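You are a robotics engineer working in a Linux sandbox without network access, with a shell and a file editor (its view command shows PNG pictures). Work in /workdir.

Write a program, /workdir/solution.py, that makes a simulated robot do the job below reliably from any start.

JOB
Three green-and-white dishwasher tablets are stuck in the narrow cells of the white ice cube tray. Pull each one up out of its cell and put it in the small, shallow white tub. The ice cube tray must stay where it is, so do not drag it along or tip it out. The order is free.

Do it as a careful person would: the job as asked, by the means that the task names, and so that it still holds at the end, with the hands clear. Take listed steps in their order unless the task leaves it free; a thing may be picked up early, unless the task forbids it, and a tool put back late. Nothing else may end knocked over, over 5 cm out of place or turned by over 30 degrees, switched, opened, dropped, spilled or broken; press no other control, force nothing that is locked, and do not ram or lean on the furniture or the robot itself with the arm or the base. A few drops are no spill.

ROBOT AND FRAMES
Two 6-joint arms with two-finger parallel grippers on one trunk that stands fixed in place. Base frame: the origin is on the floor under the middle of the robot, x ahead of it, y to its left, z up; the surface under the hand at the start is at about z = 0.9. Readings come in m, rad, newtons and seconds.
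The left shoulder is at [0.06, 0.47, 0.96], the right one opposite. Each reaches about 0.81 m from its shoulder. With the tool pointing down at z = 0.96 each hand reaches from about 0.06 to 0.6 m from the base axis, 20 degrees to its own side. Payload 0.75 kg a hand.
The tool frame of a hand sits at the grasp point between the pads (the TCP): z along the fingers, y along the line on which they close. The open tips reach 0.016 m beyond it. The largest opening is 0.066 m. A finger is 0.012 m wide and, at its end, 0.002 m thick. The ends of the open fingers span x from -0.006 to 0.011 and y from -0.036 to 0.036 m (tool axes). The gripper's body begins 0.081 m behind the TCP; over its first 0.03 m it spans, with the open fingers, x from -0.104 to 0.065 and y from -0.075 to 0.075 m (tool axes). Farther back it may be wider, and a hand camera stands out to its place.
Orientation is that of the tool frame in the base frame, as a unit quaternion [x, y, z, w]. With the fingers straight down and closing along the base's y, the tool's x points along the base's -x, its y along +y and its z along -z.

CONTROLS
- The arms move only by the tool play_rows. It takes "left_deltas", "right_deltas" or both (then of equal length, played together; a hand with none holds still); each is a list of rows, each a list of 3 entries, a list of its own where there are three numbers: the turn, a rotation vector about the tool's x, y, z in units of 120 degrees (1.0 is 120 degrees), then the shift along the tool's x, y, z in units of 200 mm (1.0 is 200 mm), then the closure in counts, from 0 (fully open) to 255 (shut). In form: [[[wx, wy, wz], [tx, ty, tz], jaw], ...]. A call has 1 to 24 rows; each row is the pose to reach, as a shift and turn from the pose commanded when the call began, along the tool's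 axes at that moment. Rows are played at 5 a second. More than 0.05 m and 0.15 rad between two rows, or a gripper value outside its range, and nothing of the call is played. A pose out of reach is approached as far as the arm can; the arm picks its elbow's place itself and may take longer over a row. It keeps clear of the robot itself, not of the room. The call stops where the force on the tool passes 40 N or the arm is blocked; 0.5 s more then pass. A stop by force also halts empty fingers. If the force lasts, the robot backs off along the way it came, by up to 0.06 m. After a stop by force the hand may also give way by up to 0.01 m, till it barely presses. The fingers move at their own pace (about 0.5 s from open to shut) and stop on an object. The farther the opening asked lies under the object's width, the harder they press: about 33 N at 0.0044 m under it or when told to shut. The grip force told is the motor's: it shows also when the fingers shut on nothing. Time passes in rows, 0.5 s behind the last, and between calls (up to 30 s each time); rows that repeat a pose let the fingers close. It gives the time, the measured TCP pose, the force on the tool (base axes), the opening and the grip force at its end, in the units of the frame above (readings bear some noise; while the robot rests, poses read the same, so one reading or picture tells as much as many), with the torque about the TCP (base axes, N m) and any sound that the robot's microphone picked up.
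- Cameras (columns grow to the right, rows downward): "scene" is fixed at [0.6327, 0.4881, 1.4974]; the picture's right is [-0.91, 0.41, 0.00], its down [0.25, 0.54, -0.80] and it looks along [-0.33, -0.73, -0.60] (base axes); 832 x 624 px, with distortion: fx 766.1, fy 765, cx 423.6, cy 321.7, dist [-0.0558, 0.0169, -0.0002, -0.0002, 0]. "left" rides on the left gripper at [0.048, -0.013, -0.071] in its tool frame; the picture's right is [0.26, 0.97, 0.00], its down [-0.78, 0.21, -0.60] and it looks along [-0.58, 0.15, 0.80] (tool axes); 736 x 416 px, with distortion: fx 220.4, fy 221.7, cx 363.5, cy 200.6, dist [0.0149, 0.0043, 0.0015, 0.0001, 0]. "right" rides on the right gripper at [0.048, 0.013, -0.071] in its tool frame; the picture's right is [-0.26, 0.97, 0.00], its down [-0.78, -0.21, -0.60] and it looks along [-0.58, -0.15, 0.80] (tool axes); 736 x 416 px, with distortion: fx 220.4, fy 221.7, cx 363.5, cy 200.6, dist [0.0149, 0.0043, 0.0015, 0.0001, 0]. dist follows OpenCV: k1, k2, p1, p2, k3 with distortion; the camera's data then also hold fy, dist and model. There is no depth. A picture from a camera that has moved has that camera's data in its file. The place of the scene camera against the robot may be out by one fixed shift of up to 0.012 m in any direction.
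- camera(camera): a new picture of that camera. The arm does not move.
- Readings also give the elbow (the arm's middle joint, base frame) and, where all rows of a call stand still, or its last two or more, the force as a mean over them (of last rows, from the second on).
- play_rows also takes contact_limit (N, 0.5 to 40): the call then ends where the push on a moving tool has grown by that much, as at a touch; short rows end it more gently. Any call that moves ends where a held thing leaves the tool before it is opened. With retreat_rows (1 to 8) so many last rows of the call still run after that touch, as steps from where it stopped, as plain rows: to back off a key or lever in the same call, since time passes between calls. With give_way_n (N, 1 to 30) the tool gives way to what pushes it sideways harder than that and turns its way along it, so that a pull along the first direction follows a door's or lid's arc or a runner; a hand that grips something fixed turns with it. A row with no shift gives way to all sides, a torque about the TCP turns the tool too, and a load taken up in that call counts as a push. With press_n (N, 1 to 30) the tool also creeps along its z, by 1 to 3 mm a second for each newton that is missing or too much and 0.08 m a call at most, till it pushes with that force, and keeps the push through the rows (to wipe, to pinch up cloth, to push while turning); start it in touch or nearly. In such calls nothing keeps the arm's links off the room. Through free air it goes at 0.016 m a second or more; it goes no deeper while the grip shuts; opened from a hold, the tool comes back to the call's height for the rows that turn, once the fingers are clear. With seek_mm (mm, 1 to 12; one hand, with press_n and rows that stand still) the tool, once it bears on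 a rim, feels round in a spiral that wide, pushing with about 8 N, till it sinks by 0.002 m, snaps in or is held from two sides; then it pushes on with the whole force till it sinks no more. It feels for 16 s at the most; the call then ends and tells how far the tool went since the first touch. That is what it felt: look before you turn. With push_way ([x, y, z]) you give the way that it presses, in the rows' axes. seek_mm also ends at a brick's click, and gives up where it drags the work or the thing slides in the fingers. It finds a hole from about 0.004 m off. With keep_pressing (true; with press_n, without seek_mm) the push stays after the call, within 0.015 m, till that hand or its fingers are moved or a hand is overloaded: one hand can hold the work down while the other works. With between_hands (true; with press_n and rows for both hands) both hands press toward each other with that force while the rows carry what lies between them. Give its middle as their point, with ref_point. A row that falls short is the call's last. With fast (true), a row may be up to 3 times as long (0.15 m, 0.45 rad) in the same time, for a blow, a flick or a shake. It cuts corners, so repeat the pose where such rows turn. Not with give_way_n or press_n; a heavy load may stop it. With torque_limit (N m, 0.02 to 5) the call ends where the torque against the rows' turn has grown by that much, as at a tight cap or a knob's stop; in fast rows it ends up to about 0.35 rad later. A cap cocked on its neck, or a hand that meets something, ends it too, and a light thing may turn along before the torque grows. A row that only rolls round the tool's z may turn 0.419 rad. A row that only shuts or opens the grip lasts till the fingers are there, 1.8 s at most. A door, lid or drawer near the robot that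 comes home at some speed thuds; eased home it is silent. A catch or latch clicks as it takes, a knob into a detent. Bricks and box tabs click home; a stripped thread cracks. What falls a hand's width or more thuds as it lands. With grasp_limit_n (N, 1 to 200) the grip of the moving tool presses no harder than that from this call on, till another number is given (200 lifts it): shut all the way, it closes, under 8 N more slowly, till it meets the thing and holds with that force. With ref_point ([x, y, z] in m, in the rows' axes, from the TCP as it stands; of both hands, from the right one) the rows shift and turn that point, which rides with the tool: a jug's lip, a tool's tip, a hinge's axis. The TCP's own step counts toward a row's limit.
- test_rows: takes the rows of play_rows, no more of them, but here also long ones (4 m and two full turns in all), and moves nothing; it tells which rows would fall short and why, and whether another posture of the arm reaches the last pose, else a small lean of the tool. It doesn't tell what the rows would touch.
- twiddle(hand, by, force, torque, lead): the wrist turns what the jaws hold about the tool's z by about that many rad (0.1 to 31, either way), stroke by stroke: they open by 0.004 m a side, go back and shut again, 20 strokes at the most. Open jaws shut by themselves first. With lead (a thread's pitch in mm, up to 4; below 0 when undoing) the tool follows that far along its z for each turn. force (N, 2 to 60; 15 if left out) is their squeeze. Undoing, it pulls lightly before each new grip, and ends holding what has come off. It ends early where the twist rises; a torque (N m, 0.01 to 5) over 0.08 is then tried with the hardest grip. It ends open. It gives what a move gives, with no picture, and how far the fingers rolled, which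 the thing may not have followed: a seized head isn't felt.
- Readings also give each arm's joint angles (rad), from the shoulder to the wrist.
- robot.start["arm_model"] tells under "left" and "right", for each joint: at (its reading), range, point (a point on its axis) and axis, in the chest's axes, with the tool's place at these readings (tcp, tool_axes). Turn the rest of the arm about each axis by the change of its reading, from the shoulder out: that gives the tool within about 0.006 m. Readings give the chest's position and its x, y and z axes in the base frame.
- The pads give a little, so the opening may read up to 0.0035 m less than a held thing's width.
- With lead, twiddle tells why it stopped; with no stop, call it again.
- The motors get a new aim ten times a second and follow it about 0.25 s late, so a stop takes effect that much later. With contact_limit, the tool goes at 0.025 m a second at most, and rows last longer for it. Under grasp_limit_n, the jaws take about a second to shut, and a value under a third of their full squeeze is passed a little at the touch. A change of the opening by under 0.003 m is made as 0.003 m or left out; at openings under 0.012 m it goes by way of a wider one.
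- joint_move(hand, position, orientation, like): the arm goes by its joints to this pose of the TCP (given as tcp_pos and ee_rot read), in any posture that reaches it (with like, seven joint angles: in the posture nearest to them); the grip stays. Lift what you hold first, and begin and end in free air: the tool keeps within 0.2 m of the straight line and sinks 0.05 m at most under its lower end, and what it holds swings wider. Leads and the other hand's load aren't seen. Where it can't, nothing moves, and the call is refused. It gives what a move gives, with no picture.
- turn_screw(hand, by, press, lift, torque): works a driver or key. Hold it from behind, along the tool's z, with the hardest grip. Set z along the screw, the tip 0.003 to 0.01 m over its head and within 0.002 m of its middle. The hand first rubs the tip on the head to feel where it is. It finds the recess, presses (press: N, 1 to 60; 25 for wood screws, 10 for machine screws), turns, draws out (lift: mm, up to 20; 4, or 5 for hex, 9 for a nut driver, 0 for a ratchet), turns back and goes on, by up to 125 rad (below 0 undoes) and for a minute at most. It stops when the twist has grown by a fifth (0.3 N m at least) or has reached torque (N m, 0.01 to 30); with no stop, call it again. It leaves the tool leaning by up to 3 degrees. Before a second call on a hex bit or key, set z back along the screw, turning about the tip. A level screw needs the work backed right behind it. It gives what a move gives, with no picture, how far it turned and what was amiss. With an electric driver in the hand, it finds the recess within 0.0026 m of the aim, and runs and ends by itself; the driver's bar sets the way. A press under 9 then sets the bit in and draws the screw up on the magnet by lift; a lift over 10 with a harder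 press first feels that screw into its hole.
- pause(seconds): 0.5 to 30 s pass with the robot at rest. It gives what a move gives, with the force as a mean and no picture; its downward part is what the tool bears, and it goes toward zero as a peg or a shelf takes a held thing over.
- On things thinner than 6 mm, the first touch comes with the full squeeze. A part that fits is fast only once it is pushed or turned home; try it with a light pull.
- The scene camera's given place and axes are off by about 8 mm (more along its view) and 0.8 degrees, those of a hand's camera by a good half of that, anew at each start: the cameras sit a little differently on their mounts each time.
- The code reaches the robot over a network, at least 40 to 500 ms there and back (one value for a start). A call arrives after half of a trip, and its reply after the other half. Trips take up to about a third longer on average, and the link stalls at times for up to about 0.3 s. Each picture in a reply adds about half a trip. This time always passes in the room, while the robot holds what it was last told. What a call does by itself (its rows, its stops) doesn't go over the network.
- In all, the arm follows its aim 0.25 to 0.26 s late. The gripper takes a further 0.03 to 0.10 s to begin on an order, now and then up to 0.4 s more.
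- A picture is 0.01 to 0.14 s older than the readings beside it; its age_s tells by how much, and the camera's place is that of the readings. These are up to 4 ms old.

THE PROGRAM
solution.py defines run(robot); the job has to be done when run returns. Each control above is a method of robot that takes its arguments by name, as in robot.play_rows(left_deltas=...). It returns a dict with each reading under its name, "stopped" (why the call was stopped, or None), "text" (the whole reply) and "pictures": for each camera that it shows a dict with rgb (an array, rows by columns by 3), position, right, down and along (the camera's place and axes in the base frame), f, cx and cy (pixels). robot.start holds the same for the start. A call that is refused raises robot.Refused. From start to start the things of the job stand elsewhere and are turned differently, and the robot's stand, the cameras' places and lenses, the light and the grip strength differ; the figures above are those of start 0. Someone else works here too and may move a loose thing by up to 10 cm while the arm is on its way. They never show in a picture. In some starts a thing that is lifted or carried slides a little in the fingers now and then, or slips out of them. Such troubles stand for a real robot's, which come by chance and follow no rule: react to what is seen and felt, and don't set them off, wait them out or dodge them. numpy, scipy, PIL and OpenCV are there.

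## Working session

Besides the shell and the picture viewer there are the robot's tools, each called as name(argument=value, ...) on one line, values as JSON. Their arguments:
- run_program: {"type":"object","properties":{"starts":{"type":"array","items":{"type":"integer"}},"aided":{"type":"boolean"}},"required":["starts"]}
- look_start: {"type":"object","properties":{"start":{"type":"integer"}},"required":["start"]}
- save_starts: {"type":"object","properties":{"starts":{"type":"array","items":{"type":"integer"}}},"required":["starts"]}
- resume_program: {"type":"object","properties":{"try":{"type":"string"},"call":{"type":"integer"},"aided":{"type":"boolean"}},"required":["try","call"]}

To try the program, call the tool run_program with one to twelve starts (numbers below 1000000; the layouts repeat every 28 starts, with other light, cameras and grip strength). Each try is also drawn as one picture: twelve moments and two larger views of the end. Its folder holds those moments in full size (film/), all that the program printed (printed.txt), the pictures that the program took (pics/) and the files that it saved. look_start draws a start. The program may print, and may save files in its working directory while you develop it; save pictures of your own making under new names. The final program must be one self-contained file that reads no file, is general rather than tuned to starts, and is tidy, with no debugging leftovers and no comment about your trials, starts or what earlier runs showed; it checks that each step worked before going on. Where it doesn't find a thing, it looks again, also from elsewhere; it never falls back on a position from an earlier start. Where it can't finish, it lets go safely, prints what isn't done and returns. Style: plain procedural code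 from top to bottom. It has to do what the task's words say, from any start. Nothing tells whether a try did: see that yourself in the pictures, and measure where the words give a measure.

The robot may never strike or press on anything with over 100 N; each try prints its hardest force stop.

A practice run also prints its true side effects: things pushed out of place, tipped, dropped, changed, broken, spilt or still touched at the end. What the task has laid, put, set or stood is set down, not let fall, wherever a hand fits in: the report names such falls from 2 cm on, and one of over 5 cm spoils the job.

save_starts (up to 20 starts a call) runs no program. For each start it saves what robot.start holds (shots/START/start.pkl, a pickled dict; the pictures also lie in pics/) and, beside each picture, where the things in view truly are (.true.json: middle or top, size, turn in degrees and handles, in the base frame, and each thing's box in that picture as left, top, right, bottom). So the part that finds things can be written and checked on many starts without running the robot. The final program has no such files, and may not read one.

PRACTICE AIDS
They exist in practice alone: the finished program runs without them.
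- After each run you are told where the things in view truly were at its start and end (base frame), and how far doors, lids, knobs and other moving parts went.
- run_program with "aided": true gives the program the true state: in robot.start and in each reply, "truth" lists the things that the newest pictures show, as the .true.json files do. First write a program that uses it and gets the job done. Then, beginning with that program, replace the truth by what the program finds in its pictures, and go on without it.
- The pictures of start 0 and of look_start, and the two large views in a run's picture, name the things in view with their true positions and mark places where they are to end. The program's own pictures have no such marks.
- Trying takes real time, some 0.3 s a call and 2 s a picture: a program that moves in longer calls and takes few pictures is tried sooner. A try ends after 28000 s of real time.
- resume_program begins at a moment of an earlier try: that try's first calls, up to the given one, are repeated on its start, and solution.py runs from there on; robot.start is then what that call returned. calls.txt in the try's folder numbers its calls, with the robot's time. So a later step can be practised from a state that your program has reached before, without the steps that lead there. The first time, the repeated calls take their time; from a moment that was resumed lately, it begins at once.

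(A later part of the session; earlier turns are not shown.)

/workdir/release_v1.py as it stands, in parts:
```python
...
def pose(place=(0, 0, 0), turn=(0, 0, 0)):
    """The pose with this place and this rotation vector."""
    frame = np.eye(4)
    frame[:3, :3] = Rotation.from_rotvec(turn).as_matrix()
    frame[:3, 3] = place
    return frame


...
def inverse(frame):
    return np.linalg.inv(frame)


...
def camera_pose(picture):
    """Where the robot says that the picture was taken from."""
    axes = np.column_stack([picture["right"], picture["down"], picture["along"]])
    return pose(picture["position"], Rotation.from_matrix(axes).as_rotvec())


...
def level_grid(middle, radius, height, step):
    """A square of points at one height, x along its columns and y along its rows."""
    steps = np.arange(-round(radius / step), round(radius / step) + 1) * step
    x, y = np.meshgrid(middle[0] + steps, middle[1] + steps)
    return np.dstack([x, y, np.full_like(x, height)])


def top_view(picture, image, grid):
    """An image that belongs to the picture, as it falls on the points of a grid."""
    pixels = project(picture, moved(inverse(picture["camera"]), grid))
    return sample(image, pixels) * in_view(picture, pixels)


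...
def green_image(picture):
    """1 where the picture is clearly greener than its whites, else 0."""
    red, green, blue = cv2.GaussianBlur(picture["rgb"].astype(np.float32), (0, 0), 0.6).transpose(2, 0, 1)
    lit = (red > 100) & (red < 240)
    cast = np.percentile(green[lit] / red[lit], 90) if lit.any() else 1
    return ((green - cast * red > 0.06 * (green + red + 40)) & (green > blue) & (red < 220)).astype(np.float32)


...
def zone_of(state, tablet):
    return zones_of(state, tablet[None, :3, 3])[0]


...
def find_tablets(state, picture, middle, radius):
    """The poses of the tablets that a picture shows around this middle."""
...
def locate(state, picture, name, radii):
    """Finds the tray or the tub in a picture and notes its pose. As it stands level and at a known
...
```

```bash
cd /workdir && sed -n 560,1117p solution.py
```

```text
    for tipped in ((0, 0, 0), (1, 0, 0), (0, 1, 0), (0, -1, 0)):
        for turn in np.radians(np.arange(0, 360, 15)):
            axes = pose(turn=turn * UP) @ pose(turn=np.pi / 2 * np.array(tipped))
            view = np.maximum((eye - patch) @ axes[:3, :3], (1e-6, -9, -9))
            green = moved(axes, view / (np.abs(view) @ (1 / layer)) + (GREEN_FROM + layer[0], 0, 0))
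            height = floor + np.abs(axes[2, :3]) @ TABLET_HALF
            for level in height + green[2] + np.array([0, 0.008]):
                seen = eye + (patch - eye) * (level - eye[2]) / (patch[2] - eye[2])
                tablets.append(pose((*(seen - green)[:2], height)) @ axes)
    return np.array(tablets)


def climb(tablets, score):
    """Slides and turns the best of these poses till one scores highest. Returns it and its score."""
    scores = score(tablets)
    for keep, step in ((64, 4), (32, 3), (16, 2), (12, 2), (8, 2), (8, 1), (6, 1), (4, 1), (4, 0.5), (2, 0.5)):
        best = np.argsort(-scores)[:keep]
        tablets, scores = tablets[best], scores[best]
        for change in step * np.vstack([np.eye(3), -np.eye(3)]):
            nudged = tablets.copy()
            nudged[:, :3, :3] = pose(turn=0.05 * change[2] * UP)[:3, :3] @ tablets[:, :3, :3]
            nudged[:, :2, 3] += 0.001 * change[:2]
            nudged_scores = score(nudged)
            better = nudged_scores > scores
            tablets[better], scores[better] = nudged[better], nudged_scores[better]
    return tablets[scores.argmax()], scores.max()


def find_tablets(state, picture, middle, radius):
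    """The poses of the tablets that a picture shows around this middle."""
    grid = level_grid(middle, radius, TRAY_TOP, 0.001)
    green = top_view(picture, green_image(picture), grid) > 0.5
    _, patches, boxes, _ = cv2.connectedComponentsWithStats(cv2.dilate(np.uint8(green), np.ones((5, 5))))
    tablets = []
    for number, (left, top, width, height, _) in enumerate(boxes[1:], 1):
        window = np.s_[max(top - 6, 0):top + height + 6, max(left - 6, 0):left + width + 6]
        points, patch = grid[window].reshape(-1, 3), (green & (patches == number))[window].ravel()
        if patch.sum() < 25 or max(width, height) > 90:
            continue
        zone = zones_of(state, points[patch].mean(0)[None])[0]
        fit = fit_in_cell(state, picture, points, patch) if zone >= ON_TRAY else (None, 0)
        if fit[1] < 0.55:
            floors = {ON_COUNTER: [COUNTER], IN_TUB: [FLOOR]}.get(zone, [FLOOR, TRAY_TOP])
            guesses = [loose_guesses(picture, points[patch].mean(0), floor) for floor in floors]
            loose = [climb(guess, lambda poses: likelihoods(state, picture, poses, points, patch)) for guess in guesses]
            fit = max([(fit[0], 1.5 * fit[1])] + loose, key=lambda entry: entry[1])
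        if fit[1] > 0.3:
            tablets.append(fit[0])
    return tablets


def follow_tablet(picture, tablet):
    """Finds a loose tablet, or none, near where it was. It may show no green, so its silhouette has to do."""
    spots = level_grid((0, 0), 0.018, 0, 0.002).reshape(-1, 3)
    guesses = [pose(spot) @ turned(tablet, tablet[:3, 3], turn * UP) for turn in (-0.15, 0, 0.15) for spot in spots]
    tablet, score = climb(np.array(guesses), lambda poses: silhouettes(picture, poses))
    return [tablet] if score > 0.85 else []


# ---------------------------------------------------------------- looking

# Ample: how much of the outline has to show for full merit. Needed: the least merit of a fit.
THINGS = {"tray": dict(outline=TRAY_OUTLINE, scores=tray_scores, height=TRAY_TOP, contrast=0.05, ample=0.3, needed=0.6),
          "tub": dict(outline=TUB_OUTLINE, scores=tub_scores, height=TUB_TOP, contrast=0.025, ample=0.8, needed=0.55)}
SURE_MERIT = 0.8


def look(state, source):
    """A new picture, with the best known pose of its camera. A hand's picture with fully open
    fingers also serves to find the camera's place on the hand."""
    picture = dict(state["robot"].camera(camera=source)["pictures"][source], source=source)
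    picture["camera"] = camera_pose(picture)
    if source == "scene":
        picture["camera"] = state["scene_error"] @ picture["camera"]
    else:
        if state["jaw"][source] == 0 and state["mount_share"][source] < GOOD_MOUNT:
            mount, share = find_mount(picture, inverse(read_pose(state, source)) @ picture["camera"])
            if share > max(state["mount_share"][source], FAIR_MOUNT):
                state["mount"][source], state["mount_share"][source] = mount, share
        if source in state["mount"]:
            picture["camera"] = true_pose(state, source) @ state["mount"][source]
        else:
            picture["camera"] = true_pose(state, source) @ inverse(read_pose(state, source)) @ picture["camera"]
    return picture


def look_from(state, hand, lookout):
    """A picture from an empty hand, taken from one of its lookouts."""
    rise_to(state, hand, CARRY_HEIGHT)
    travel(state, hand, tool_pose(*lookout), FULL_OPENING)
    return look(state, hand)


def plausible(state, picture, name, frame):
    """Whether the tray or the tub could stand so: level, on the counter, and the tub beside the tray
    and white inside."""
    if frame[2, 2] < 0.98 or abs(frame[2, 3] - THINGS[name]["height"]) > 0.035 or frame[0, 3] < COUNTER_EDGE:
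        return False
    inside = top_view(picture, brightness(picture), level_grid(frame[:3, 3], 0.04, frame[2, 3], 0.01))
    on_tray = "tray" in state and room_in(state["tray"], TRAY_HALF, 0, frame[:3, 3]) > -0.02
    return name == "tray" or (inside > DARK).mean() > 0.2 and not on_tray


def refine(state, picture, name, guess):
    """Fits the tray's or the tub's outline from a guess. Returns the pose and the shares of fit_outline."""
    thing, camera = THINGS[name], picture["camera"]
    spread = (0.05, 0.05, 0.2, 0.05, 0.05, 0.02)
    if picture["source"] == "scene":  # once the tray has shown this camera's height and tilt, they are trusted
        spread = (0.002, 0.002, 1, 1, 1, 0.0004) if name == "tub" and "tray" in state else (0.02, 0.02, 1, 1, 1, 0.01)
    frame, on_edge, shown = fit_outline(picture, inverse(camera) @ guess, thing["outline"], spread, thing["contrast"])
    return camera @ frame, on_edge, shown


def unmoved(state, name, frame):
    return name in state and distance(frame, state[name]) < 0.02 and abs(frame[:3, 0] @ state[name][:3, 0]) > 0.99


def best_fit(state, picture, name, guesses):
    """The best fit from these guesses, as merit and pose. One that lies where the thing was is preferred."""
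    fits = [(0, None)]
    for guess in guesses:
        frame, on_edge, shown = refine(state, picture, name, guess)
        if plausible(state, picture, name, frame):
            merit = on_edge * np.sqrt(min(shown / THINGS[name]["ample"], 1)) * (0.92 + 0.1 * shown)
            fits.append((merit + 0.1 * unmoved(state, name, frame), frame))
    return max(fits, key=lambda fit: fit[0])


def search(state, picture, name, radii):
    """The pose of the tray or the tub in a picture, or None. The search goes ever farther (0: not at
    all) around where it was, till a fit leaves no doubt."""
    thing, known, merit, frame = THINGS[name], state.get(name), 0, None
    for radius in radii:
        guesses = [] if known is None else [known]
        if radius:
            middle = WORK_MIDDLE if known is None or radius == WORK_RADIUS else known[:2, 3]
            beside = state.get("tray") if name == "tub" else None
            guesses += candidates(picture, thing["scores"], thing["height"], middle, radius, beside)
        merit, frame = max((merit, frame), best_fit(state, picture, name, guesses), key=lambda fit: fit[0])
        if merit >= SURE_MERIT:
            break
    if merit < thing["needed"]:
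        return None
    if name == "tray" and radius:  # it fits nearly as well one cell farther on, but with fewer edges
        fits = [refine(state, picture, name, frame @ pose((k * CELL_PITCH, 0, 0))) for k in (0, -1, 1)]
        return max(fits, key=lambda fit: fit[1] * fit[2] + 0.02 * unmoved(state, name, fit[0]))[0]
    return frame


def locate(state, picture, name, radii):
    """Finds the tray or the tub in a picture and notes its pose. As it stands level and at a known
    height, it shows the error of the camera's tilt and height. Where the scene camera has just seen it,
    it also shows how far a hand is off on the level."""
    frame, known, source = search(state, picture, name, radii), state.get(name), picture["source"]
    if frame is None:
        return False
    pivot = frame[:3, 3] if source == "scene" else tip_of(true_pose(state, source))
    tilt = np.cross(frame[:3, 2], UP)
    change = turned(pose(), pivot, tilt)
    shift = (THINGS[name]["height"] - (change @ frame)[2, 3]) * UP
    if state["seen_by"].get(name) == "scene" != source:
        offset = (known - change @ frame)[:3, 3]
        if length((state["error"][source][:3] + offset)[:2]) < 0.05:  # else the thing has been moved since
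            shift = offset
    change = pose(shift) @ change
    if source != "scene":
        state["error"][source] += np.r_[shift, tilt]
    elif name == "tray":
        state["scene_error"] = change @ state["scene_error"]

    picture["camera"], frame = change @ picture["camera"], change @ frame
    ahead = frame[:3, 0] if known is None or frame[:3, 0] @ known[:3, 0] > 0 else -frame[:3, 0]
    state[name], state["seen_by"][name] = pose(frame[:3, 3], np.arctan2(ahead[1], ahead[0]) * UP), source
    return True


def sort_tablets(state, tablets):
    """Counts those that are in the tub, and returns the others, the tray's first. Tablets that lie close
    together may show as one, so one that is seen where the last was let go also adds to the count."""
    zones = [zone_of(state, tablet) for tablet in tablets]
    state["in_tub"] = [inverse(state["tub"]) @ tablet for tablet, zone in zip(tablets, zones) if zone == IN_TUB]
    arrived = [count for spot, count in state["let_go"] for seen in state["in_tub"] if distance(spot, seen) < 0.03]
    state["counted"] = max(state["counted"], len(state["in_tub"]), *arrived)
    return [tablets[k] for k in np.argsort(zones)[::-1] if zones[k] != IN_TUB]


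def survey(state):
    """Finds the tray, the tub and the tablets that are not in it yet: with the scene camera, and
    where that leaves something missing, with the hands' cameras from several places."""
    for source, lookout in [("scene", None)] + [(hand, lookout) for hand in SIDES for lookout in LOOKOUTS[hand]]:
        for hand in SIDES:
            if hand != source:
                park(state, hand)
        picture = look(state, source) if lookout is None else look_from(state, source, lookout)
        seen = [locate(state, picture, name, (0.05, WORK_RADIUS) if name in state else (WORK_RADIUS,))
                for name in THINGS]
        if any(seen) and "tray" in state and "tub" in state:
            tablets = sort_tablets(state, find_tablets(state, picture, WORK_MIDDLE, WORK_RADIUS))
            if not seen[1] and state["counted"] >= TABLETS:
                tablets = [tablet for tablet in tablets if distance(tablet, state["tub"]) > 0.1]
            if tablets or state["counted"] >= TABLETS:
                return tablets
    return []


# ---------------------------------------------------------------- taking a tablet

def hand_points(opening):
    """Points on the outside of the fingers and of the gripper's body, in the tool's frame."""
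    back = np.arange(0, 0.061, 0.005)
    outside = opening / 2 + 0.002 + 0.43 * back
    fingers = [np.column_stack([x * (TIP_HALF_WIDTH + slope * back), y * outside, TIP - back])
               for x, slope in ((1, 0.2), (-1, 0.36)) for y in (-1, 1)]
    body = [(x, y, -0.081) for x in (0.045, 0.065) for y in np.linspace(-0.075, 0.075, 11)]
    return np.vstack(fingers + [body])


def clearance(state, points):
    """How near a set of points comes to the tray and to the tub's wall."""
    tray = -room_in(state["tray"], TRAY_HALF, 0, points)
    wall = np.abs(room_in(state["tub"], TUB_HALF, TUB_CORNER, points) - TUB_WALL) - TUB_WALL
    return np.minimum(np.maximum(tray, points[..., 2] - TRAY_TOP), np.maximum(wall, points[..., 2] - TUB_TOP)).min(-1)


def least_lean(state, hand, tip, forward):
    """The least lean with which the fingertips reach this point; a right angle if there is none."""
    for lean in LEANS:
        if length(arm_span(state, hand, tool_pose(tip, forward, lean))) < EASY_REACH:
            return lean
    return np.pi / 2


def level_ways(tablet):
    """The four level directions along a tablet's edges, each with the tablet's width across it."""
    return [(sign * np.cross(tablet[:3, k], UP), 2 * TABLET_HALF[k])
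            for k in range(3) if abs(tablet[2, k]) < 0.5 for sign in (-1, 1)]


def grip_pose(state, tablet, forward, lean):
    """The pose in which the fingers shut on a tablet: deep, but just clear of what is under them, and
    in a cell a little toward its middle, so that they don't push the tablet against a wall."""
    middle, zone = tablet[:3, 3], zone_of(state, tablet)
    ground = COUNTER + 0.002 if zone == ON_COUNTER else TRAY_TOP
    height = max(ground + TIP_GAP, top_of(tablet) - 0.016) + TIP_HALF_WIDTH * np.sin(lean)
    if zone >= 0:
        middle = 0.75 * middle + 0.25 * moved(state["tray"], CELLS[zone])
    return tool_pose(np.r_[middle[:2], height] + 0.003 * np.tan(lean) * forward, forward, lean)


def best_grip(state, hand, tablet):
    """The easiest way for a hand to take a tablet, as cost, forward direction, lean and how much wider
    than the tablet the fingers open. For a loose tablet, whose pose is less sure, wide is better, and more
    lean may keep the fingers off a wall. What has been tried in vain costs more."""
    outward = unit((tablet[:3, 3] - SHOULDERS[hand]) * (1, 1, 0))
    tried = [way * (who == hand) for who, way, where in state["tried"] if distance(where, tablet) < 0.025]
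    options = [(0, OPEN_BY)]
    if zone_of(state, tablet) < 0:
        options = [(more, spare) for more in (0, 0.2, 0.4) for spare in (OPEN_BY, LOOSE_OPEN_BY)]
    grips = []
    for forward, width in level_ways(tablet):
        least = least_lean(state, hand, np.r_[tablet[:2, 3], tablet[2, 3] + 0.05], forward)
        for lean, spare in np.add(options, (least, 0)):
            room = clearance(state, moved(grip_pose(state, tablet, forward, lean), hand_points(width + spare)))
            cost = (lean + 25 * width - 0.2 * forward @ outward - 10 * spare + 60 * max(0.008 - room, 0) + (room < 0)
                    + 3 * (lean > LEANS[-1]) + sum(0.2 + 0.4 * (way @ forward > 0.9) for way in tried))
            grips.append((cost, forward, lean, spare))
    return min(grips, key=lambda grip: grip[0])


def effort(state, hand, tablet):
    """How awkward it is for a hand to take this tablet and bring it to the tub."""
    outward = unit((state["tub"][:3, 3] - SHOULDERS[hand]) * (1, 1, 0))
    lean = least_lean(state, hand, state["tub"][:3, 3] + 0.04 * UP - 0.02 * outward, outward)
    return max(best_grip(state, hand, tablet)[0], 0.72) + 2 * max(lean - 0.7, 0) + 0.1 * (hand == "left")


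def sight_tablet(state, hand, tablet, radii):
    """Looks anew at the tray and at a tablet. Returns the tablet's pose, or None if it isn't seen."""
    picture, zone = look(state, hand), zone_of(state, tablet)
    if zone == ON_COUNTER:
        for name in THINGS:
            locate(state, picture, name, radii[:1])
    else:
        in_tray = inverse(state["tray"]) @ tablet
        if not locate(state, picture, "tray", radii):
            return None
        tablet = state["tray"] @ in_tray
    found = find_tablets(state, picture, tablet[:3, 3], 0.14 if radii[0] else 0.07)
    found = [other for other in found if zone_of(state, other) != IN_TUB]
    if zone < 0 and not any(distance(other, tablet) < 0.025 for other in found):
        found += follow_tablet(picture, tablet)
    nearest = min(found, key=lambda other: distance(other, tablet), default=None)
    return nearest if radii[0] or found and distance(nearest, tablet) < 0.04 else None


def off_by(state, hand, goal):
    """Where the fingertips are against those of a goal (forward, sideways, up), and the turn between."""
    here, side = true_pose(state, hand), goal[:3, 1]
    shift = tip_of(here) - tip_of(goal)
    return np.array([shift @ np.cross(side, UP), shift @ side, shift[2]]), length(turn_of(inverse(goal) @ here))


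def hover(state, hand, tablet):
    """Brings the open hand high over a tablet, first by way of its lookouts till the camera's place on
    the hand is known. Returns the tablet's pose as seen from there, or None."""
    for lookout in LOOKOUTS[hand]:
        if state["mount_share"][hand] < GOOD_MOUNT and lookout not in state["visited"]:
            state["visited"].append(lookout)
            locate(state, look_from(state, hand, lookout), "tray", (0.05, 0.15))
    for swing, height in ((0, 0.07), (0, 0.07), (0.5, 0.1), (-0.5, 0.1), (0, 0.14)):
        _, forward, lean, _ = best_grip(state, hand, tablet)
        goal = tool_pose(np.r_[tablet[:2, 3], TRAY_TOP + height], moved(pose(turn=swing * UP), forward), min(lean, 0.5))
        if not travel(state, hand, goal, FULL_OPENING):
            return None
        found = sight_tablet(state, hand, tablet, (0.05, 0.15))
        if found is not None:
            tablet = found
            if hand in state["mount"] and length(tip_of(true_pose(state, hand))[:2] - tablet[:2, 3]) < 0.07:
                return tablet
    return None


def close_in(state, hand, tablet):
    """Steers the fingers down on both sides of a tablet, looking after each step. Returns the
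    tablet's pose, or None."""
    _, forward, lean, spare = best_grip(state, hand, tablet)
    if lean > LEANS[-1]:
        return None
    raised = 0
    for step in range(14):
        forward, width = max(level_ways(tablet), key=lambda way: way[0] @ forward)
        goal = pose(raised * UP) @ grip_pose(state, tablet, forward, lean)
        (along, aside, up), turn = off_by(state, hand, goal)
        above, astray = max(top_of(tablet), TRAY_TOP) + 0.008 - tip_of(goal)[2], np.hypot(along / 2, aside)
        if clearance(state, moved(goal, hand_points(width + spare))) < -0.005:
            return None
        if step == 0 or np.hypot(along, aside) > 0.012 or turn > 8.5 * spare:
            height = tip_of(goal)[2] + above + (0.02 if astray < 0.03 and turn < 0.3 else 0.04)
            rise_to(state, hand, height)
            moving = travel(state, hand, pose((height - tip_of(goal)[2]) * UP) @ goal, width + spare, step=0.012)
        elif astray > 0.22 * spare or up > above + 0.006:
            moving = creep_up(state, hand, max(above - up, 0)) and creep(state, hand, tip_of(goal) + above * UP)
        elif abs(up) > 0.0015:
            if not creep(state, hand, tip_of(goal)) and up > 0:  # the fingertips have met the ground a little early
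                raised += max(off_by(state, hand, goal)[0][2], 0) + TIP_GAP
            moving = raised < 0.008
        else:
            return tablet
        tablet = sight_tablet(state, hand, tablet, (0, 0.05, 0.15)) if moving else None
        if tablet is None:
            return None
    return None


def pull_out(state, hand, tablet):
    """Shuts the fingers on a tablet and lifts it straight up. Returns its pose in the tool's frame,
    or None if it isn't held or something else is caught too."""
    move(state, hand, true_pose(state, hand), opening=0, rest=2, grasp_limit_n=GRIP_FORCE)
    start, zone = true_pose(state, hand), zone_of(state, tablet)
    given = 2 * TABLET_HALF - state["now"][hand + "_gripper_width"]
    if not ((given > -0.0012) & (given < 0.004)).any():
        return None
    held = inverse(start) @ tablet
    held[1, 3] = 0
    if zone >= 0:
        inward = 0.25 * (moved(state["tray"], CELLS[zone]) - tablet[:3, 3]) * (1, 1, 0)
        creep(state, hand, tip_of(start) + inward + 0.016 * UP)
        carried = true_pose(state, hand) @ inverse(start) @ state["tray"]
        merit, tray = best_fit(state, look(state, hand), "tray", [state["tray"], carried])
        if merit > 0.5 and tray[2, 3] > TRAY_TOP + 0.007:
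            creep(state, hand, tip_of(start))
            return None
    creep_up(state, hand, 0.016)
    rise_to(state, hand, CARRY_HEIGHT)
    return held if holds(state, hand) else None


# ---------------------------------------------------------------- setting a tablet down

def best_release(state, hand, held, in_tub):
    """The pose in which to let the tablet go, in the tub or else on the counter beside the tray: just
    over the floor, clear of the walls and the other tablets, with little lean. None if out of reach."""
    middle, radius = (state["tub"][:3, 3], 0.06) if in_tub else (state["tray"][:3, 3] + (0.1, 0, 0), 0.1)
    forward = unit((middle - SHOULDERS[hand]) * (1, 1, 0))
    spots = level_grid(middle, radius, FLOOR if in_tub else COUNTER, radius / 15).reshape(-1, 3)
    spots = spots[zones_of(state, spots) == (IN_TUB if in_tub else ON_COUNTER)]
    others = np.vstack([moved(state["tub"] @ other, TABLET_POINTS) for other in state["put"] + state["in_tub"]]
                       + [SHOULDERS[hand]])
    heading = pose(turn=np.arctan2(forward[1], forward[0]) * UP)
    wanted = 0.012 if state["seen_by"]["tub"] == hand else 0.022
    best_merit, best = -np.inf, None
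    for lean in LEANS[::2]:
        frame = tool_pose((0, 0, 0), forward, lean)
        tablet = moved(frame @ held, TABLET_POINTS)
        foot = np.r_[tablet.mean(0)[:2], tablet[:, 2].min()]
        frame, tablet = pose(-foot) @ frame, tablet - foot
        spans = length(spots + 0.045 * UP + arm_span(state, hand, frame))
        near, stretch = spots[spans < WRIST_REACH][:, None], np.maximum(spans[spans < WRIST_REACH] - EASY_REACH, 0)
        if not len(near):
            continue
        if in_tub:
            room = room_in(state["tub"], TUB_HALF, TUB_CORNER, near + tablet).min(1) - 0.005
        else:
            room = clearance(state, near + tablet * (1, 1, 0)) - 0.02
        fingers = moved(frame, hand_points(state["now"][hand + "_gripper_width"] + RELEASE_BY))
        low = np.vstack([tablet, fingers[fingers[:, 2] + RELEASE_GAP < 2 * TABLET_HALF[2]]]) @ heading[:3, :2]
        footprint = heading @ pose((*(low.max(0) + low.min(0)) / 2, 0))
        apart = -room_in(footprint, np.ptp(low, axis=0) / 2, 0, others - near).max(1)
        aside = np.abs((near[:, 0] - middle) @ heading[:3, 1]) * in_tub  # leaves room for the next
        for gap in np.arange(RELEASE_GAP, 0.035, 0.005):
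            free = clearance(state, near + gap * UP + fingers)
            merit = (np.minimum(room, wanted) + 0.6 * np.minimum(apart, 0.016) + 1.5 * np.minimum(free, 0.008)
                     + 0.15 * aside - 0.5 * gap - 0.4 * stretch - 0.008 * lean - 0.03 * max(lean - 0.7, 0))
            merit[(room < 0.003) | (free < 0)] = -np.inf
            if merit.max() > best_merit:
                best_merit, best = merit.max(), pose(near[merit.argmax(), 0] + gap * UP) @ frame
    return best


def tub_lookout(state, hand, back, height):
    """A pose from which the hand's camera sees into the tub."""
    forward = unit((state["tub"][:3, 3] - SHOULDERS[hand]) * (1, 1, 0))
    tip = np.r_[(state["tub"][:3, 3] - back * forward)[:2], height]
    lean = np.clip(least_lean(state, hand, tip, forward), 0.35, 0.75)
    return tool_pose(tip, forward, lean)


def sight_tub(state, hand, radii):
    """Looks for the tub with the scene camera and then with the hand's. Tells which of them saw it."""
    return [source for source in ("scene", hand) if locate(state, look(state, source), "tub", radii)]


def find_tub(state, hand):
    """Carries the tablet toward the tub and looks for that from several places. If it is washed out in
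    the hand's pictures, the scene camera's sight of it has to do."""
    seen = []
    for back, height in ((0.06, CARRY_HEIGHT - 0.005), (0.04, 1.02), (0.12, 1.04), (0.02, CARRY_HEIGHT)):
        travel(state, hand, tub_lookout(state, hand, back, height), step=0.02)
        if not holds(state, hand):
            return False
        seen += sight_tub(state, hand, (0, 0.04, 0.15))
        if hand in seen:
            break
    return bool(seen)


def line_up(state, hand, held):
    """Brings the tablet over a free spot of the tub, looking till it is there. Returns the pose in
    which to let it go, or None."""
    for _ in range(3):
        if not (rise_to(state, hand, CARRY_HEIGHT) and find_tub(state, hand)):
            return None
        goal = best_release(state, hand, held, in_tub=True)
        if goal is None:
            return None
        tub, spot = state["tub"], inverse(state["tub"]) @ goal
        above = pose((TUB_TOP + 0.02 - bottom_of(goal @ held)) * UP)
        for _ in range(3):
            travel(state, hand, above @ state["tub"] @ spot, step=0.015)
            if not holds(state, hand):
                return None
            if not sight_tub(state, hand, (0, 0.04, 0.15)) or distance(tub, state["tub"]) > 0.015:
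                break
            shift, turn = off_by(state, hand, state["tub"] @ spot)
            if length(shift[:2]) < 0.012 and turn < 0.12:
                return state["tub"] @ spot
    return None


def lower_into_tub(state, hand, held, short_by):
    """Lowers the tablet to the tub's floor, and notes that spot as taken, be it by something that is
    in the way. False if the tablet stays short of it by more than this or the tub has moved."""
    goal = line_up(state, hand, held)
    if goal is None:
        return False
    rim = TUB_TOP + 0.008 - bottom_of(goal @ held)
    if creep(state, hand, tip_of(goal) + rim * UP):
        creep(state, hand, tip_of(goal))
    state["put"].append(inverse(state["tub"]) @ true_pose(state, hand) @ held)
    if not holds(state, hand) or off_by(state, hand, goal)[0][2] > short_by:
        return False
    tub = search(state, look(state, "scene"), "tub", (0, 0.04, 0.15))
    return tub is None or distance(tub, state["tub"]) < 0.02


def lower_onto_counter(state, hand, held):
    """Lowers the tablet to the counter beside the tray or, if that is out of reach, to what is under it."""
    rise_to(state, hand, CARRY_HEIGHT)
    goal, here = best_release(state, hand, held, in_tub=False), true_pose(state, hand)
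    if goal is None:
        goal = pose((FLOOR - bottom_of(here @ held)) * UP) @ here
    travel(state, hand, pose(0.05 * UP) @ goal, step=0.02)
    creep(state, hand, tip_of(goal))


def let_go(state, hand):
    """Opens the fingers a little and draws them off the tablet: up, and then also a little back, as in a
    fully stretched arm the joints' friction reads as a large force."""
    move(state, hand, true_pose(state, hand), opening=state["now"][hand + "_gripper_width"] + RELEASE_BY, rest=2)
    creep_up(state, hand, 0.012)
    here = true_pose(state, hand)
    travel(state, hand, pose(0.04 * UP - 0.014 * unit(arm_span(state, hand, here) * (1, 1, 0))) @ here, step=0.01)
    rise_to(state, hand, CARRY_HEIGHT)


def deliver(state, hand, held):
    """Puts the held tablet in the tub and looks at what is in there. If that can't be done, the tablet
    is set down on the counter."""
    if any(holds(state, hand) and lower_into_tub(state, hand, held, short_by) for short_by in (0.008, 0.013, 0.021)):
        state["let_go"].append((state["put"][-1], state["counted"] + 1))
        let_go(state, hand)
        travel(state, hand, tub_lookout(state, hand, 0.08, 1.03), FULL_OPENING, step=0.02)
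        picture = look(state, hand)
        if locate(state, picture, "tub", (0, 0.04)):
            sort_tablets(state, find_tablets(state, picture, state["tub"][:3, 3], 0.085))
    elif holds(state, hand):
        lower_onto_counter(state, hand, held)


# ---------------------------------------------------------------- the job

def fetch(state, hand, tablet):
    """One attempt to bring a tablet to the tub, step by step as long as the steps work. It ends with open fingers."""
    attempt = hand, best_grip(state, hand, tablet)[1], tablet
    tablet = hover(state, hand, tablet)
    tablet = None if tablet is None else close_in(state, hand, tablet)
    held = None if tablet is None else pull_out(state, hand, tablet)
    if held is None:
        state["tried"].append(attempt)
    else:
        deliver(state, hand, held)
    if state["jaw"][hand] == 255:
        let_go(state, hand)


def run(robot):
    state = {
        "robot": robot, "now": robot.start, "jaw": dict.fromkeys(SIDES, 0),  # the last readings and grip orders
        "error": {hand: np.zeros(6) for hand in SIDES}, "scene_error": pose(),  # of the hands and the scene camera
        "mount": {}, "mount_share": dict.fromkeys(SIDES, 0), "visited": [],  # the cameras' places on the hands
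        "seen_by": {},  # the camera that last saw "tray" and "tub", whose poses are added when they are found
        "tried": [], "put": [], "let_go": [], "in_tub": [], "counted": 0,  # what has become of the tablets
    }
    tablets = survey(state)
    for _ in range(ATTEMPTS):
        if not tablets:
            break
        _, number, hand = min((effort(state, hand, tablet), number, hand)
                              for number, tablet in enumerate(tablets) for hand in SIDES)
        park(state, "left" if hand == "right" else "right")
        fetch(state, hand, tablets[number])
        tablets = survey(state)
    for hand in SIDES:
        park(state, hand)
    if tablets or state["counted"] < TABLETS:
        print(f"Not done: {state['counted']} of {TABLETS} tablets are seen in the tub, {len(tablets)} outside it.")
    else:
        print("All three tablets are in the tub.")
```

```bash
cd /workdir && ls runs/026_start1035 runs/026_start1035/pics | head -120 | tr '\n' ' '; echo; tail -45 runs/026_start1035/calls.txt | cut -c1-200; ls; cat release.py | head -60
```

```text
runs/026_start1035: calls.txt film film.png pics printed.txt solution.py  runs/026_start1035/pics: 000_left.json 000_left.png 000_right.json 000_right.png 000_scene.json 000_scene.png 004_scene.json 004_scene.png 006_right.json 006_right.png 009_right.json 009_right.png 016_right.json 016_right.png 026_right.json 026_right.png 032_right.json 032_right.png 043_right.json 043_right.png 053_scene.json 053_scene.png 054_right.json 054_right.png 056_scene.json 056_scene.png 057_right.json 057_right.png 082_scene.json 082_scene.png 097_right.json 097_right.png 100_scene.json 100_scene.png 102_right.json 102_right.png 105_right.json 105_right.png 116_right.json 116_right.png 121_right.json 121_right.png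 132_right.json 132_right.png 142_scene.json 142_scene.png 143_right.json 143_right.png 145_scene.json 145_scene.png 146_right.json 146_right.png 166_scene.json 166_scene.png 182_right.json 182_right.png 185_scene.json 185_scene.png 187_left.json 187_left.png 189_left.json 189_left.png 192_left.json 192_left.png 200_left.json 200_left.png 207_left.json 207_left.png 216_left.json 216_left.png 226_scene.json 226_scene.png 227_left.json 227_left.png 229_scene.json 229_scene.png 230_left.json 230_left.png 248_scene.json 248_scene.png 263_left.json 263_left.png 265_scene.json 265_scene.png 267_right.json 267_right.png 269_right.json 269_right.png 272_right.json 272_right.png 275_left.json 275_left.png 277_left.json 277_left.png 280_left.json 280_left.png 
208 188.8 s play_rows
209 189.5 s play_rows
210 190.3 s play_rows
211 191.0 s play_rows
212 191.8 s play_rows
213 192.5 s play_rows
214 193.3 s play_rows
215 194.1 s play_rows
216 194.8 s play_rows
217 195.8 s play_rows
218 196.5 s play_rows
219 197.3 s play_rows
220 198.0 s play_rows
221 198.8 s play_rows
222 198.8 s camera
223 200.8 s play_rows
224 201.5 s play_rows
225 202.3 s play_rows
226 203.0 s play_rows
227 203.9 s play_rows
228 204.6 s play_rows
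229 205.4 s play_rows
230 206.1 s play_rows
231 206.9 s play_rows
232 207.7 s play_rows
233 209.2 s play_rows
234 210.0 s play_rows
235 211.5 s play_rows
236 211.6 s camera
237 217.0 s play_rows
238 217.0 s camera
239 221.7 s play_rows
240 221.8 s camera
241 226.4 s play_rows
242 226.4 s camera
243 231.5 s play_rows
244 231.5 s camera
245 235.0 s play_rows
246 237.3 s play_rows
247 237.4 s camera
248 242.6 s play_rows
249 242.6 s camera
250 247.0 s play_rows
251 247.1 s camera
252 252.8 s play_rows
arm.py
brief.py
build.sh
buildf.sh
calls.py
carry.py
cells.py
crop.py
dev.py
disc.py
e2e.py
ed.py
ends.py
evf.py
evl.py
exp_collect.py
exp_grasp.py
exp_id.py
fingers.pkl
first.py
fit.py
fp.pkl
fp.py
fp2.py
fp3.py
intub.py
lastfilm.py
lib.py
loose.py
looseset.pkl
mkset.py
mont.py
mt.py
notes.py
per.py
per_new.py
pics
release.py
release_v1.py
runs
shots
show.py
showlog.py
solution.py
src
src_008
src_011
src_018
src_023
start0
summ.py
summ.txt
t1.py
t10.py
t11.py
t12.py
t13.py
t14.py
t15.py
t16.py
t17.py
t18.py
t19.py
t2.py
t20.py
t21.py
t22.py
t23.py
t3.py
t4.py
t5.py
t6.py
t7.py
t8.py
t9.py
tl.py
vloose.py
vset.py
zoom.py
"""build solution.py without the development notes"""
import re
parts='a_head b_geom c_outline d_search e_motion f_fingers g_tablets h_look i_pick j_place'.split()
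s=''.join(open('src/%s.py'%p).read() for p in parts)
s=''.join(l for l in s.splitlines(True) if not re.search(r'\bnote\(|^\s+info = |"dbg"',l))
s=s.replace('for attempt in range(ATTEMPTS)','for _ in range(ATTEMPTS)')
open('solution.py','w').write(s);compile(s,'solution.py','exec');print(len(s.splitlines()),'lines, longest',max(map(len,s.splitlines())))
```

```bash
cd /workdir && python3 - <<'E'
import cv2,numpy as np,glob
d='runs/026_start1035/pics/'
names=['097_right','182_right','263_left','267_right','269_right','272_right','275_left','277_left','280_left','100_scene','185_scene','265_scene']
ims=[]
for n in names:
    im=cv2.imread(d+n+'.png')
    if 'scene' in n:
        im=im[300:300+208,100:100+368]
        im=cv2.resize(im,(736,416),interpolation=cv2.INTER_CUBIC)
    im=cv2.resize(im,(640,362),interpolation=cv2.INTER_AREA)
    cv2.putText(im,n,(4,22),0,.8,(0,0,255),2);ims.append(im)
cv2.imwrite('pics/m.png',np.vstack([np.hstack(ims[k:k+3]) for k in range(0,12,3)]))
E
cat build.sh buildf.sh
```

```text
#!/bin/bash
cd /workdir; cat src/{a_head,b_geom,c_outline,d_search,e_motion,f_fingers,g_tablets,h_look,i_pick,j_place,z_debug}.py > solution.py; cp solution.py per.py; python3 -c "import per"
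#!/bin/bash
cd /workdir/src && cat a_head.py b_geom.py c_outline.py d_search.py e_motion.py f_fingers.py g_tablets.py h_look.py i_pick.py j_place.py z_debug.py ${1:-y_fault.py} > ../solution.py
```

View /workdir/pics/m.png

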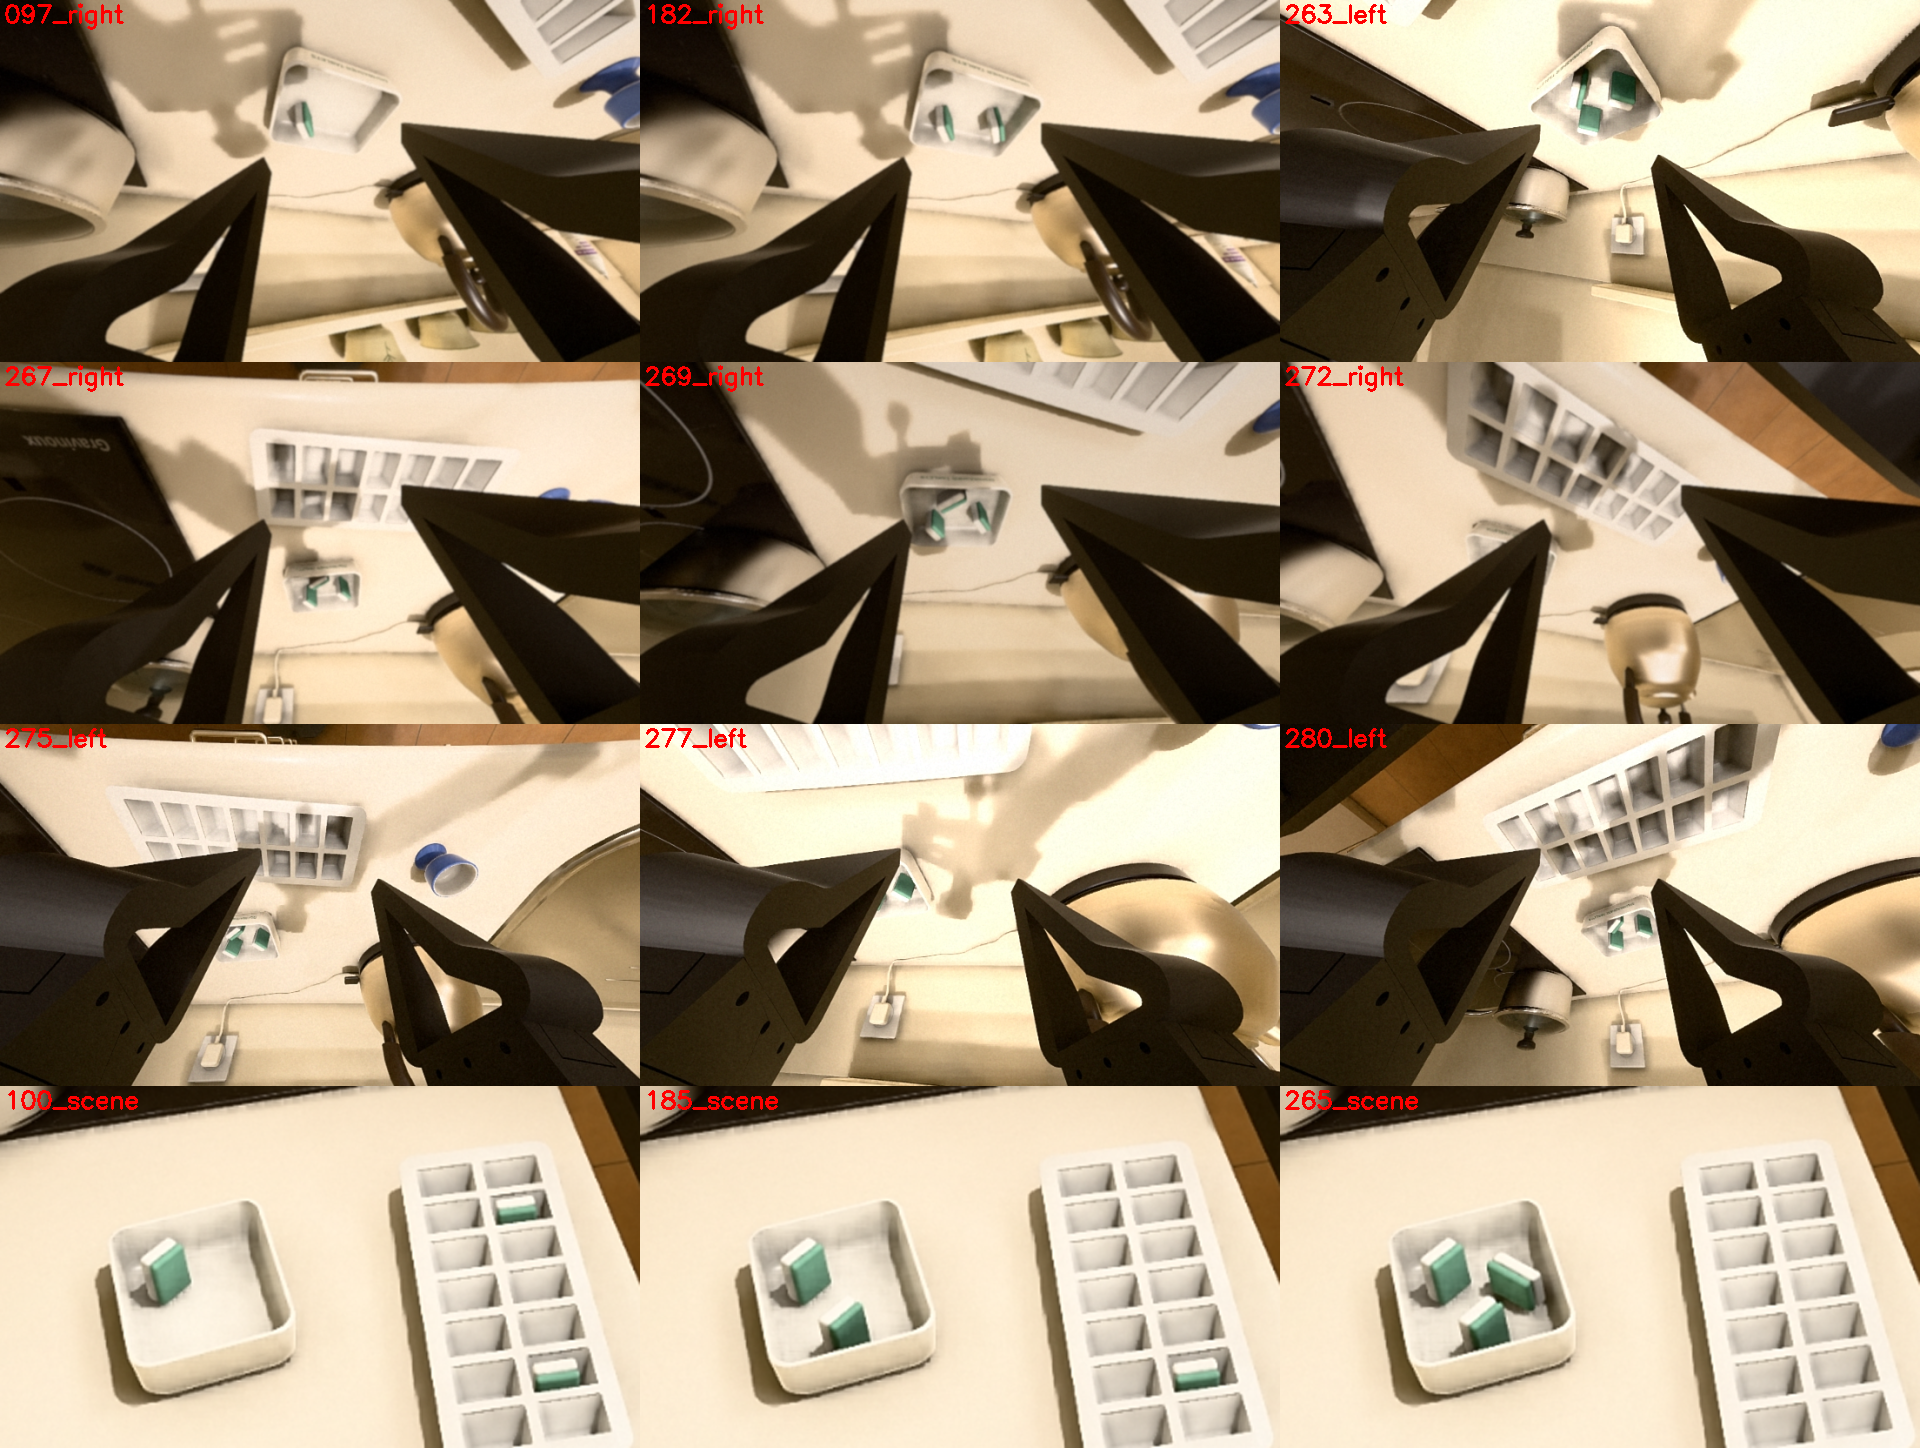

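```bash
cd /workdir && cat runs/026_start1035/pics/265_scene.json; echo; cat > t24.py <<'E'
import sys,json,cv2,numpy as np,glob,importlib
import release_v1 as S
def load(p):
    j=json.load(open(p+'.json'));pic={k:(np.array(v) if isinstance(v,list) else v) for k,v in j.items()}
    pic['rgb']=cv2.imread(p+'.png')[...,::-1].copy();pic['source']='scene';return pic
def fresh():
    return {"error": {h: np.zeros(6) for h in S.SIDES}, "scene_error": S.pose(),"mount": {}, "seen_by": {},"tried": [], "put": [], "let_go": [], "in_tub": [], "counted": 0}
if __name__=='__main__':
    st=fresh();d='runs/026_start1035/pics/'
    for n in ('004','100','185','265'):
        pic=load(d+n+'_scene');pic['camera']=st['scene_error']@S.camera_pose(pic)
        seen=[S.locate(st,pic,name,(0.05,S.WORK_RADIUS) if name in st else (S.WORK_RADIUS,)) for name in S.THINGS]
        ts=S.find_tablets(st,pic,S.WORK_MIDDLE,S.WORK_RADIUS)
        print(n,seen,[(int(S.zone_of(st,t)),np.round((S.inverse(st['tub'])@t)[:3,3]*1000)) for t in ts])
    grid=S.level_grid(st['tub'][:3,3],0.09,S.TRAY_TOP,0.001)
    g=S.top_view(pic,S.green_image(pic),grid)>0.5
    rgb=S.top_view(pic,pic['rgb'][...,1].astype(np.float32),grid)
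    dil=cv2.dilate(np.uint8(g),np.ones((5,5)))
    out=np.hstack([np.uint8(rgb),np.uint8(g)*255,dil*255])
    cv2.imwrite('pics/m.png',cv2.resize(out,None,fx=3,fy=3,interpolation=cv2.INTER_NEAREST))
E
python3 t24.py
```

```text
{"position": [0.456, 0.5767, 1.5615], "right": [-0.9676, 0.2524, 0.0], "down": [0.1619, 0.6209, -0.767], "along": [-0.1936, -0.7422, -0.6417], "f": 802.6, "cx": 423.6, "cy": 321.7, "fy": 801.4, "dist": [-0.0558, 0.0169, -0.0002, -0.0002, 0], "model": "radial", "age_s": 0.024}
004 [True, True] [(3, array([ 11., 205., -13.])), (7, array([ 80., 193., -13.])), (11, array([150., 181., -13.]))]
100 [True, True] [(-2, array([-25., -19., -13.])), (3, array([ 11., 205., -13.])), (11, array([150., 181., -13.]))]
185 [True, True] [(-2, array([-25., -19., -13.])), (-2, array([ 33.,  -4., -13.])), (11, array([150., 182., -13.]))]
265 [True, True] [(-2, array([-26., -19., -13.])), (-2, array([ 26.,  -3., -13.]))]
```

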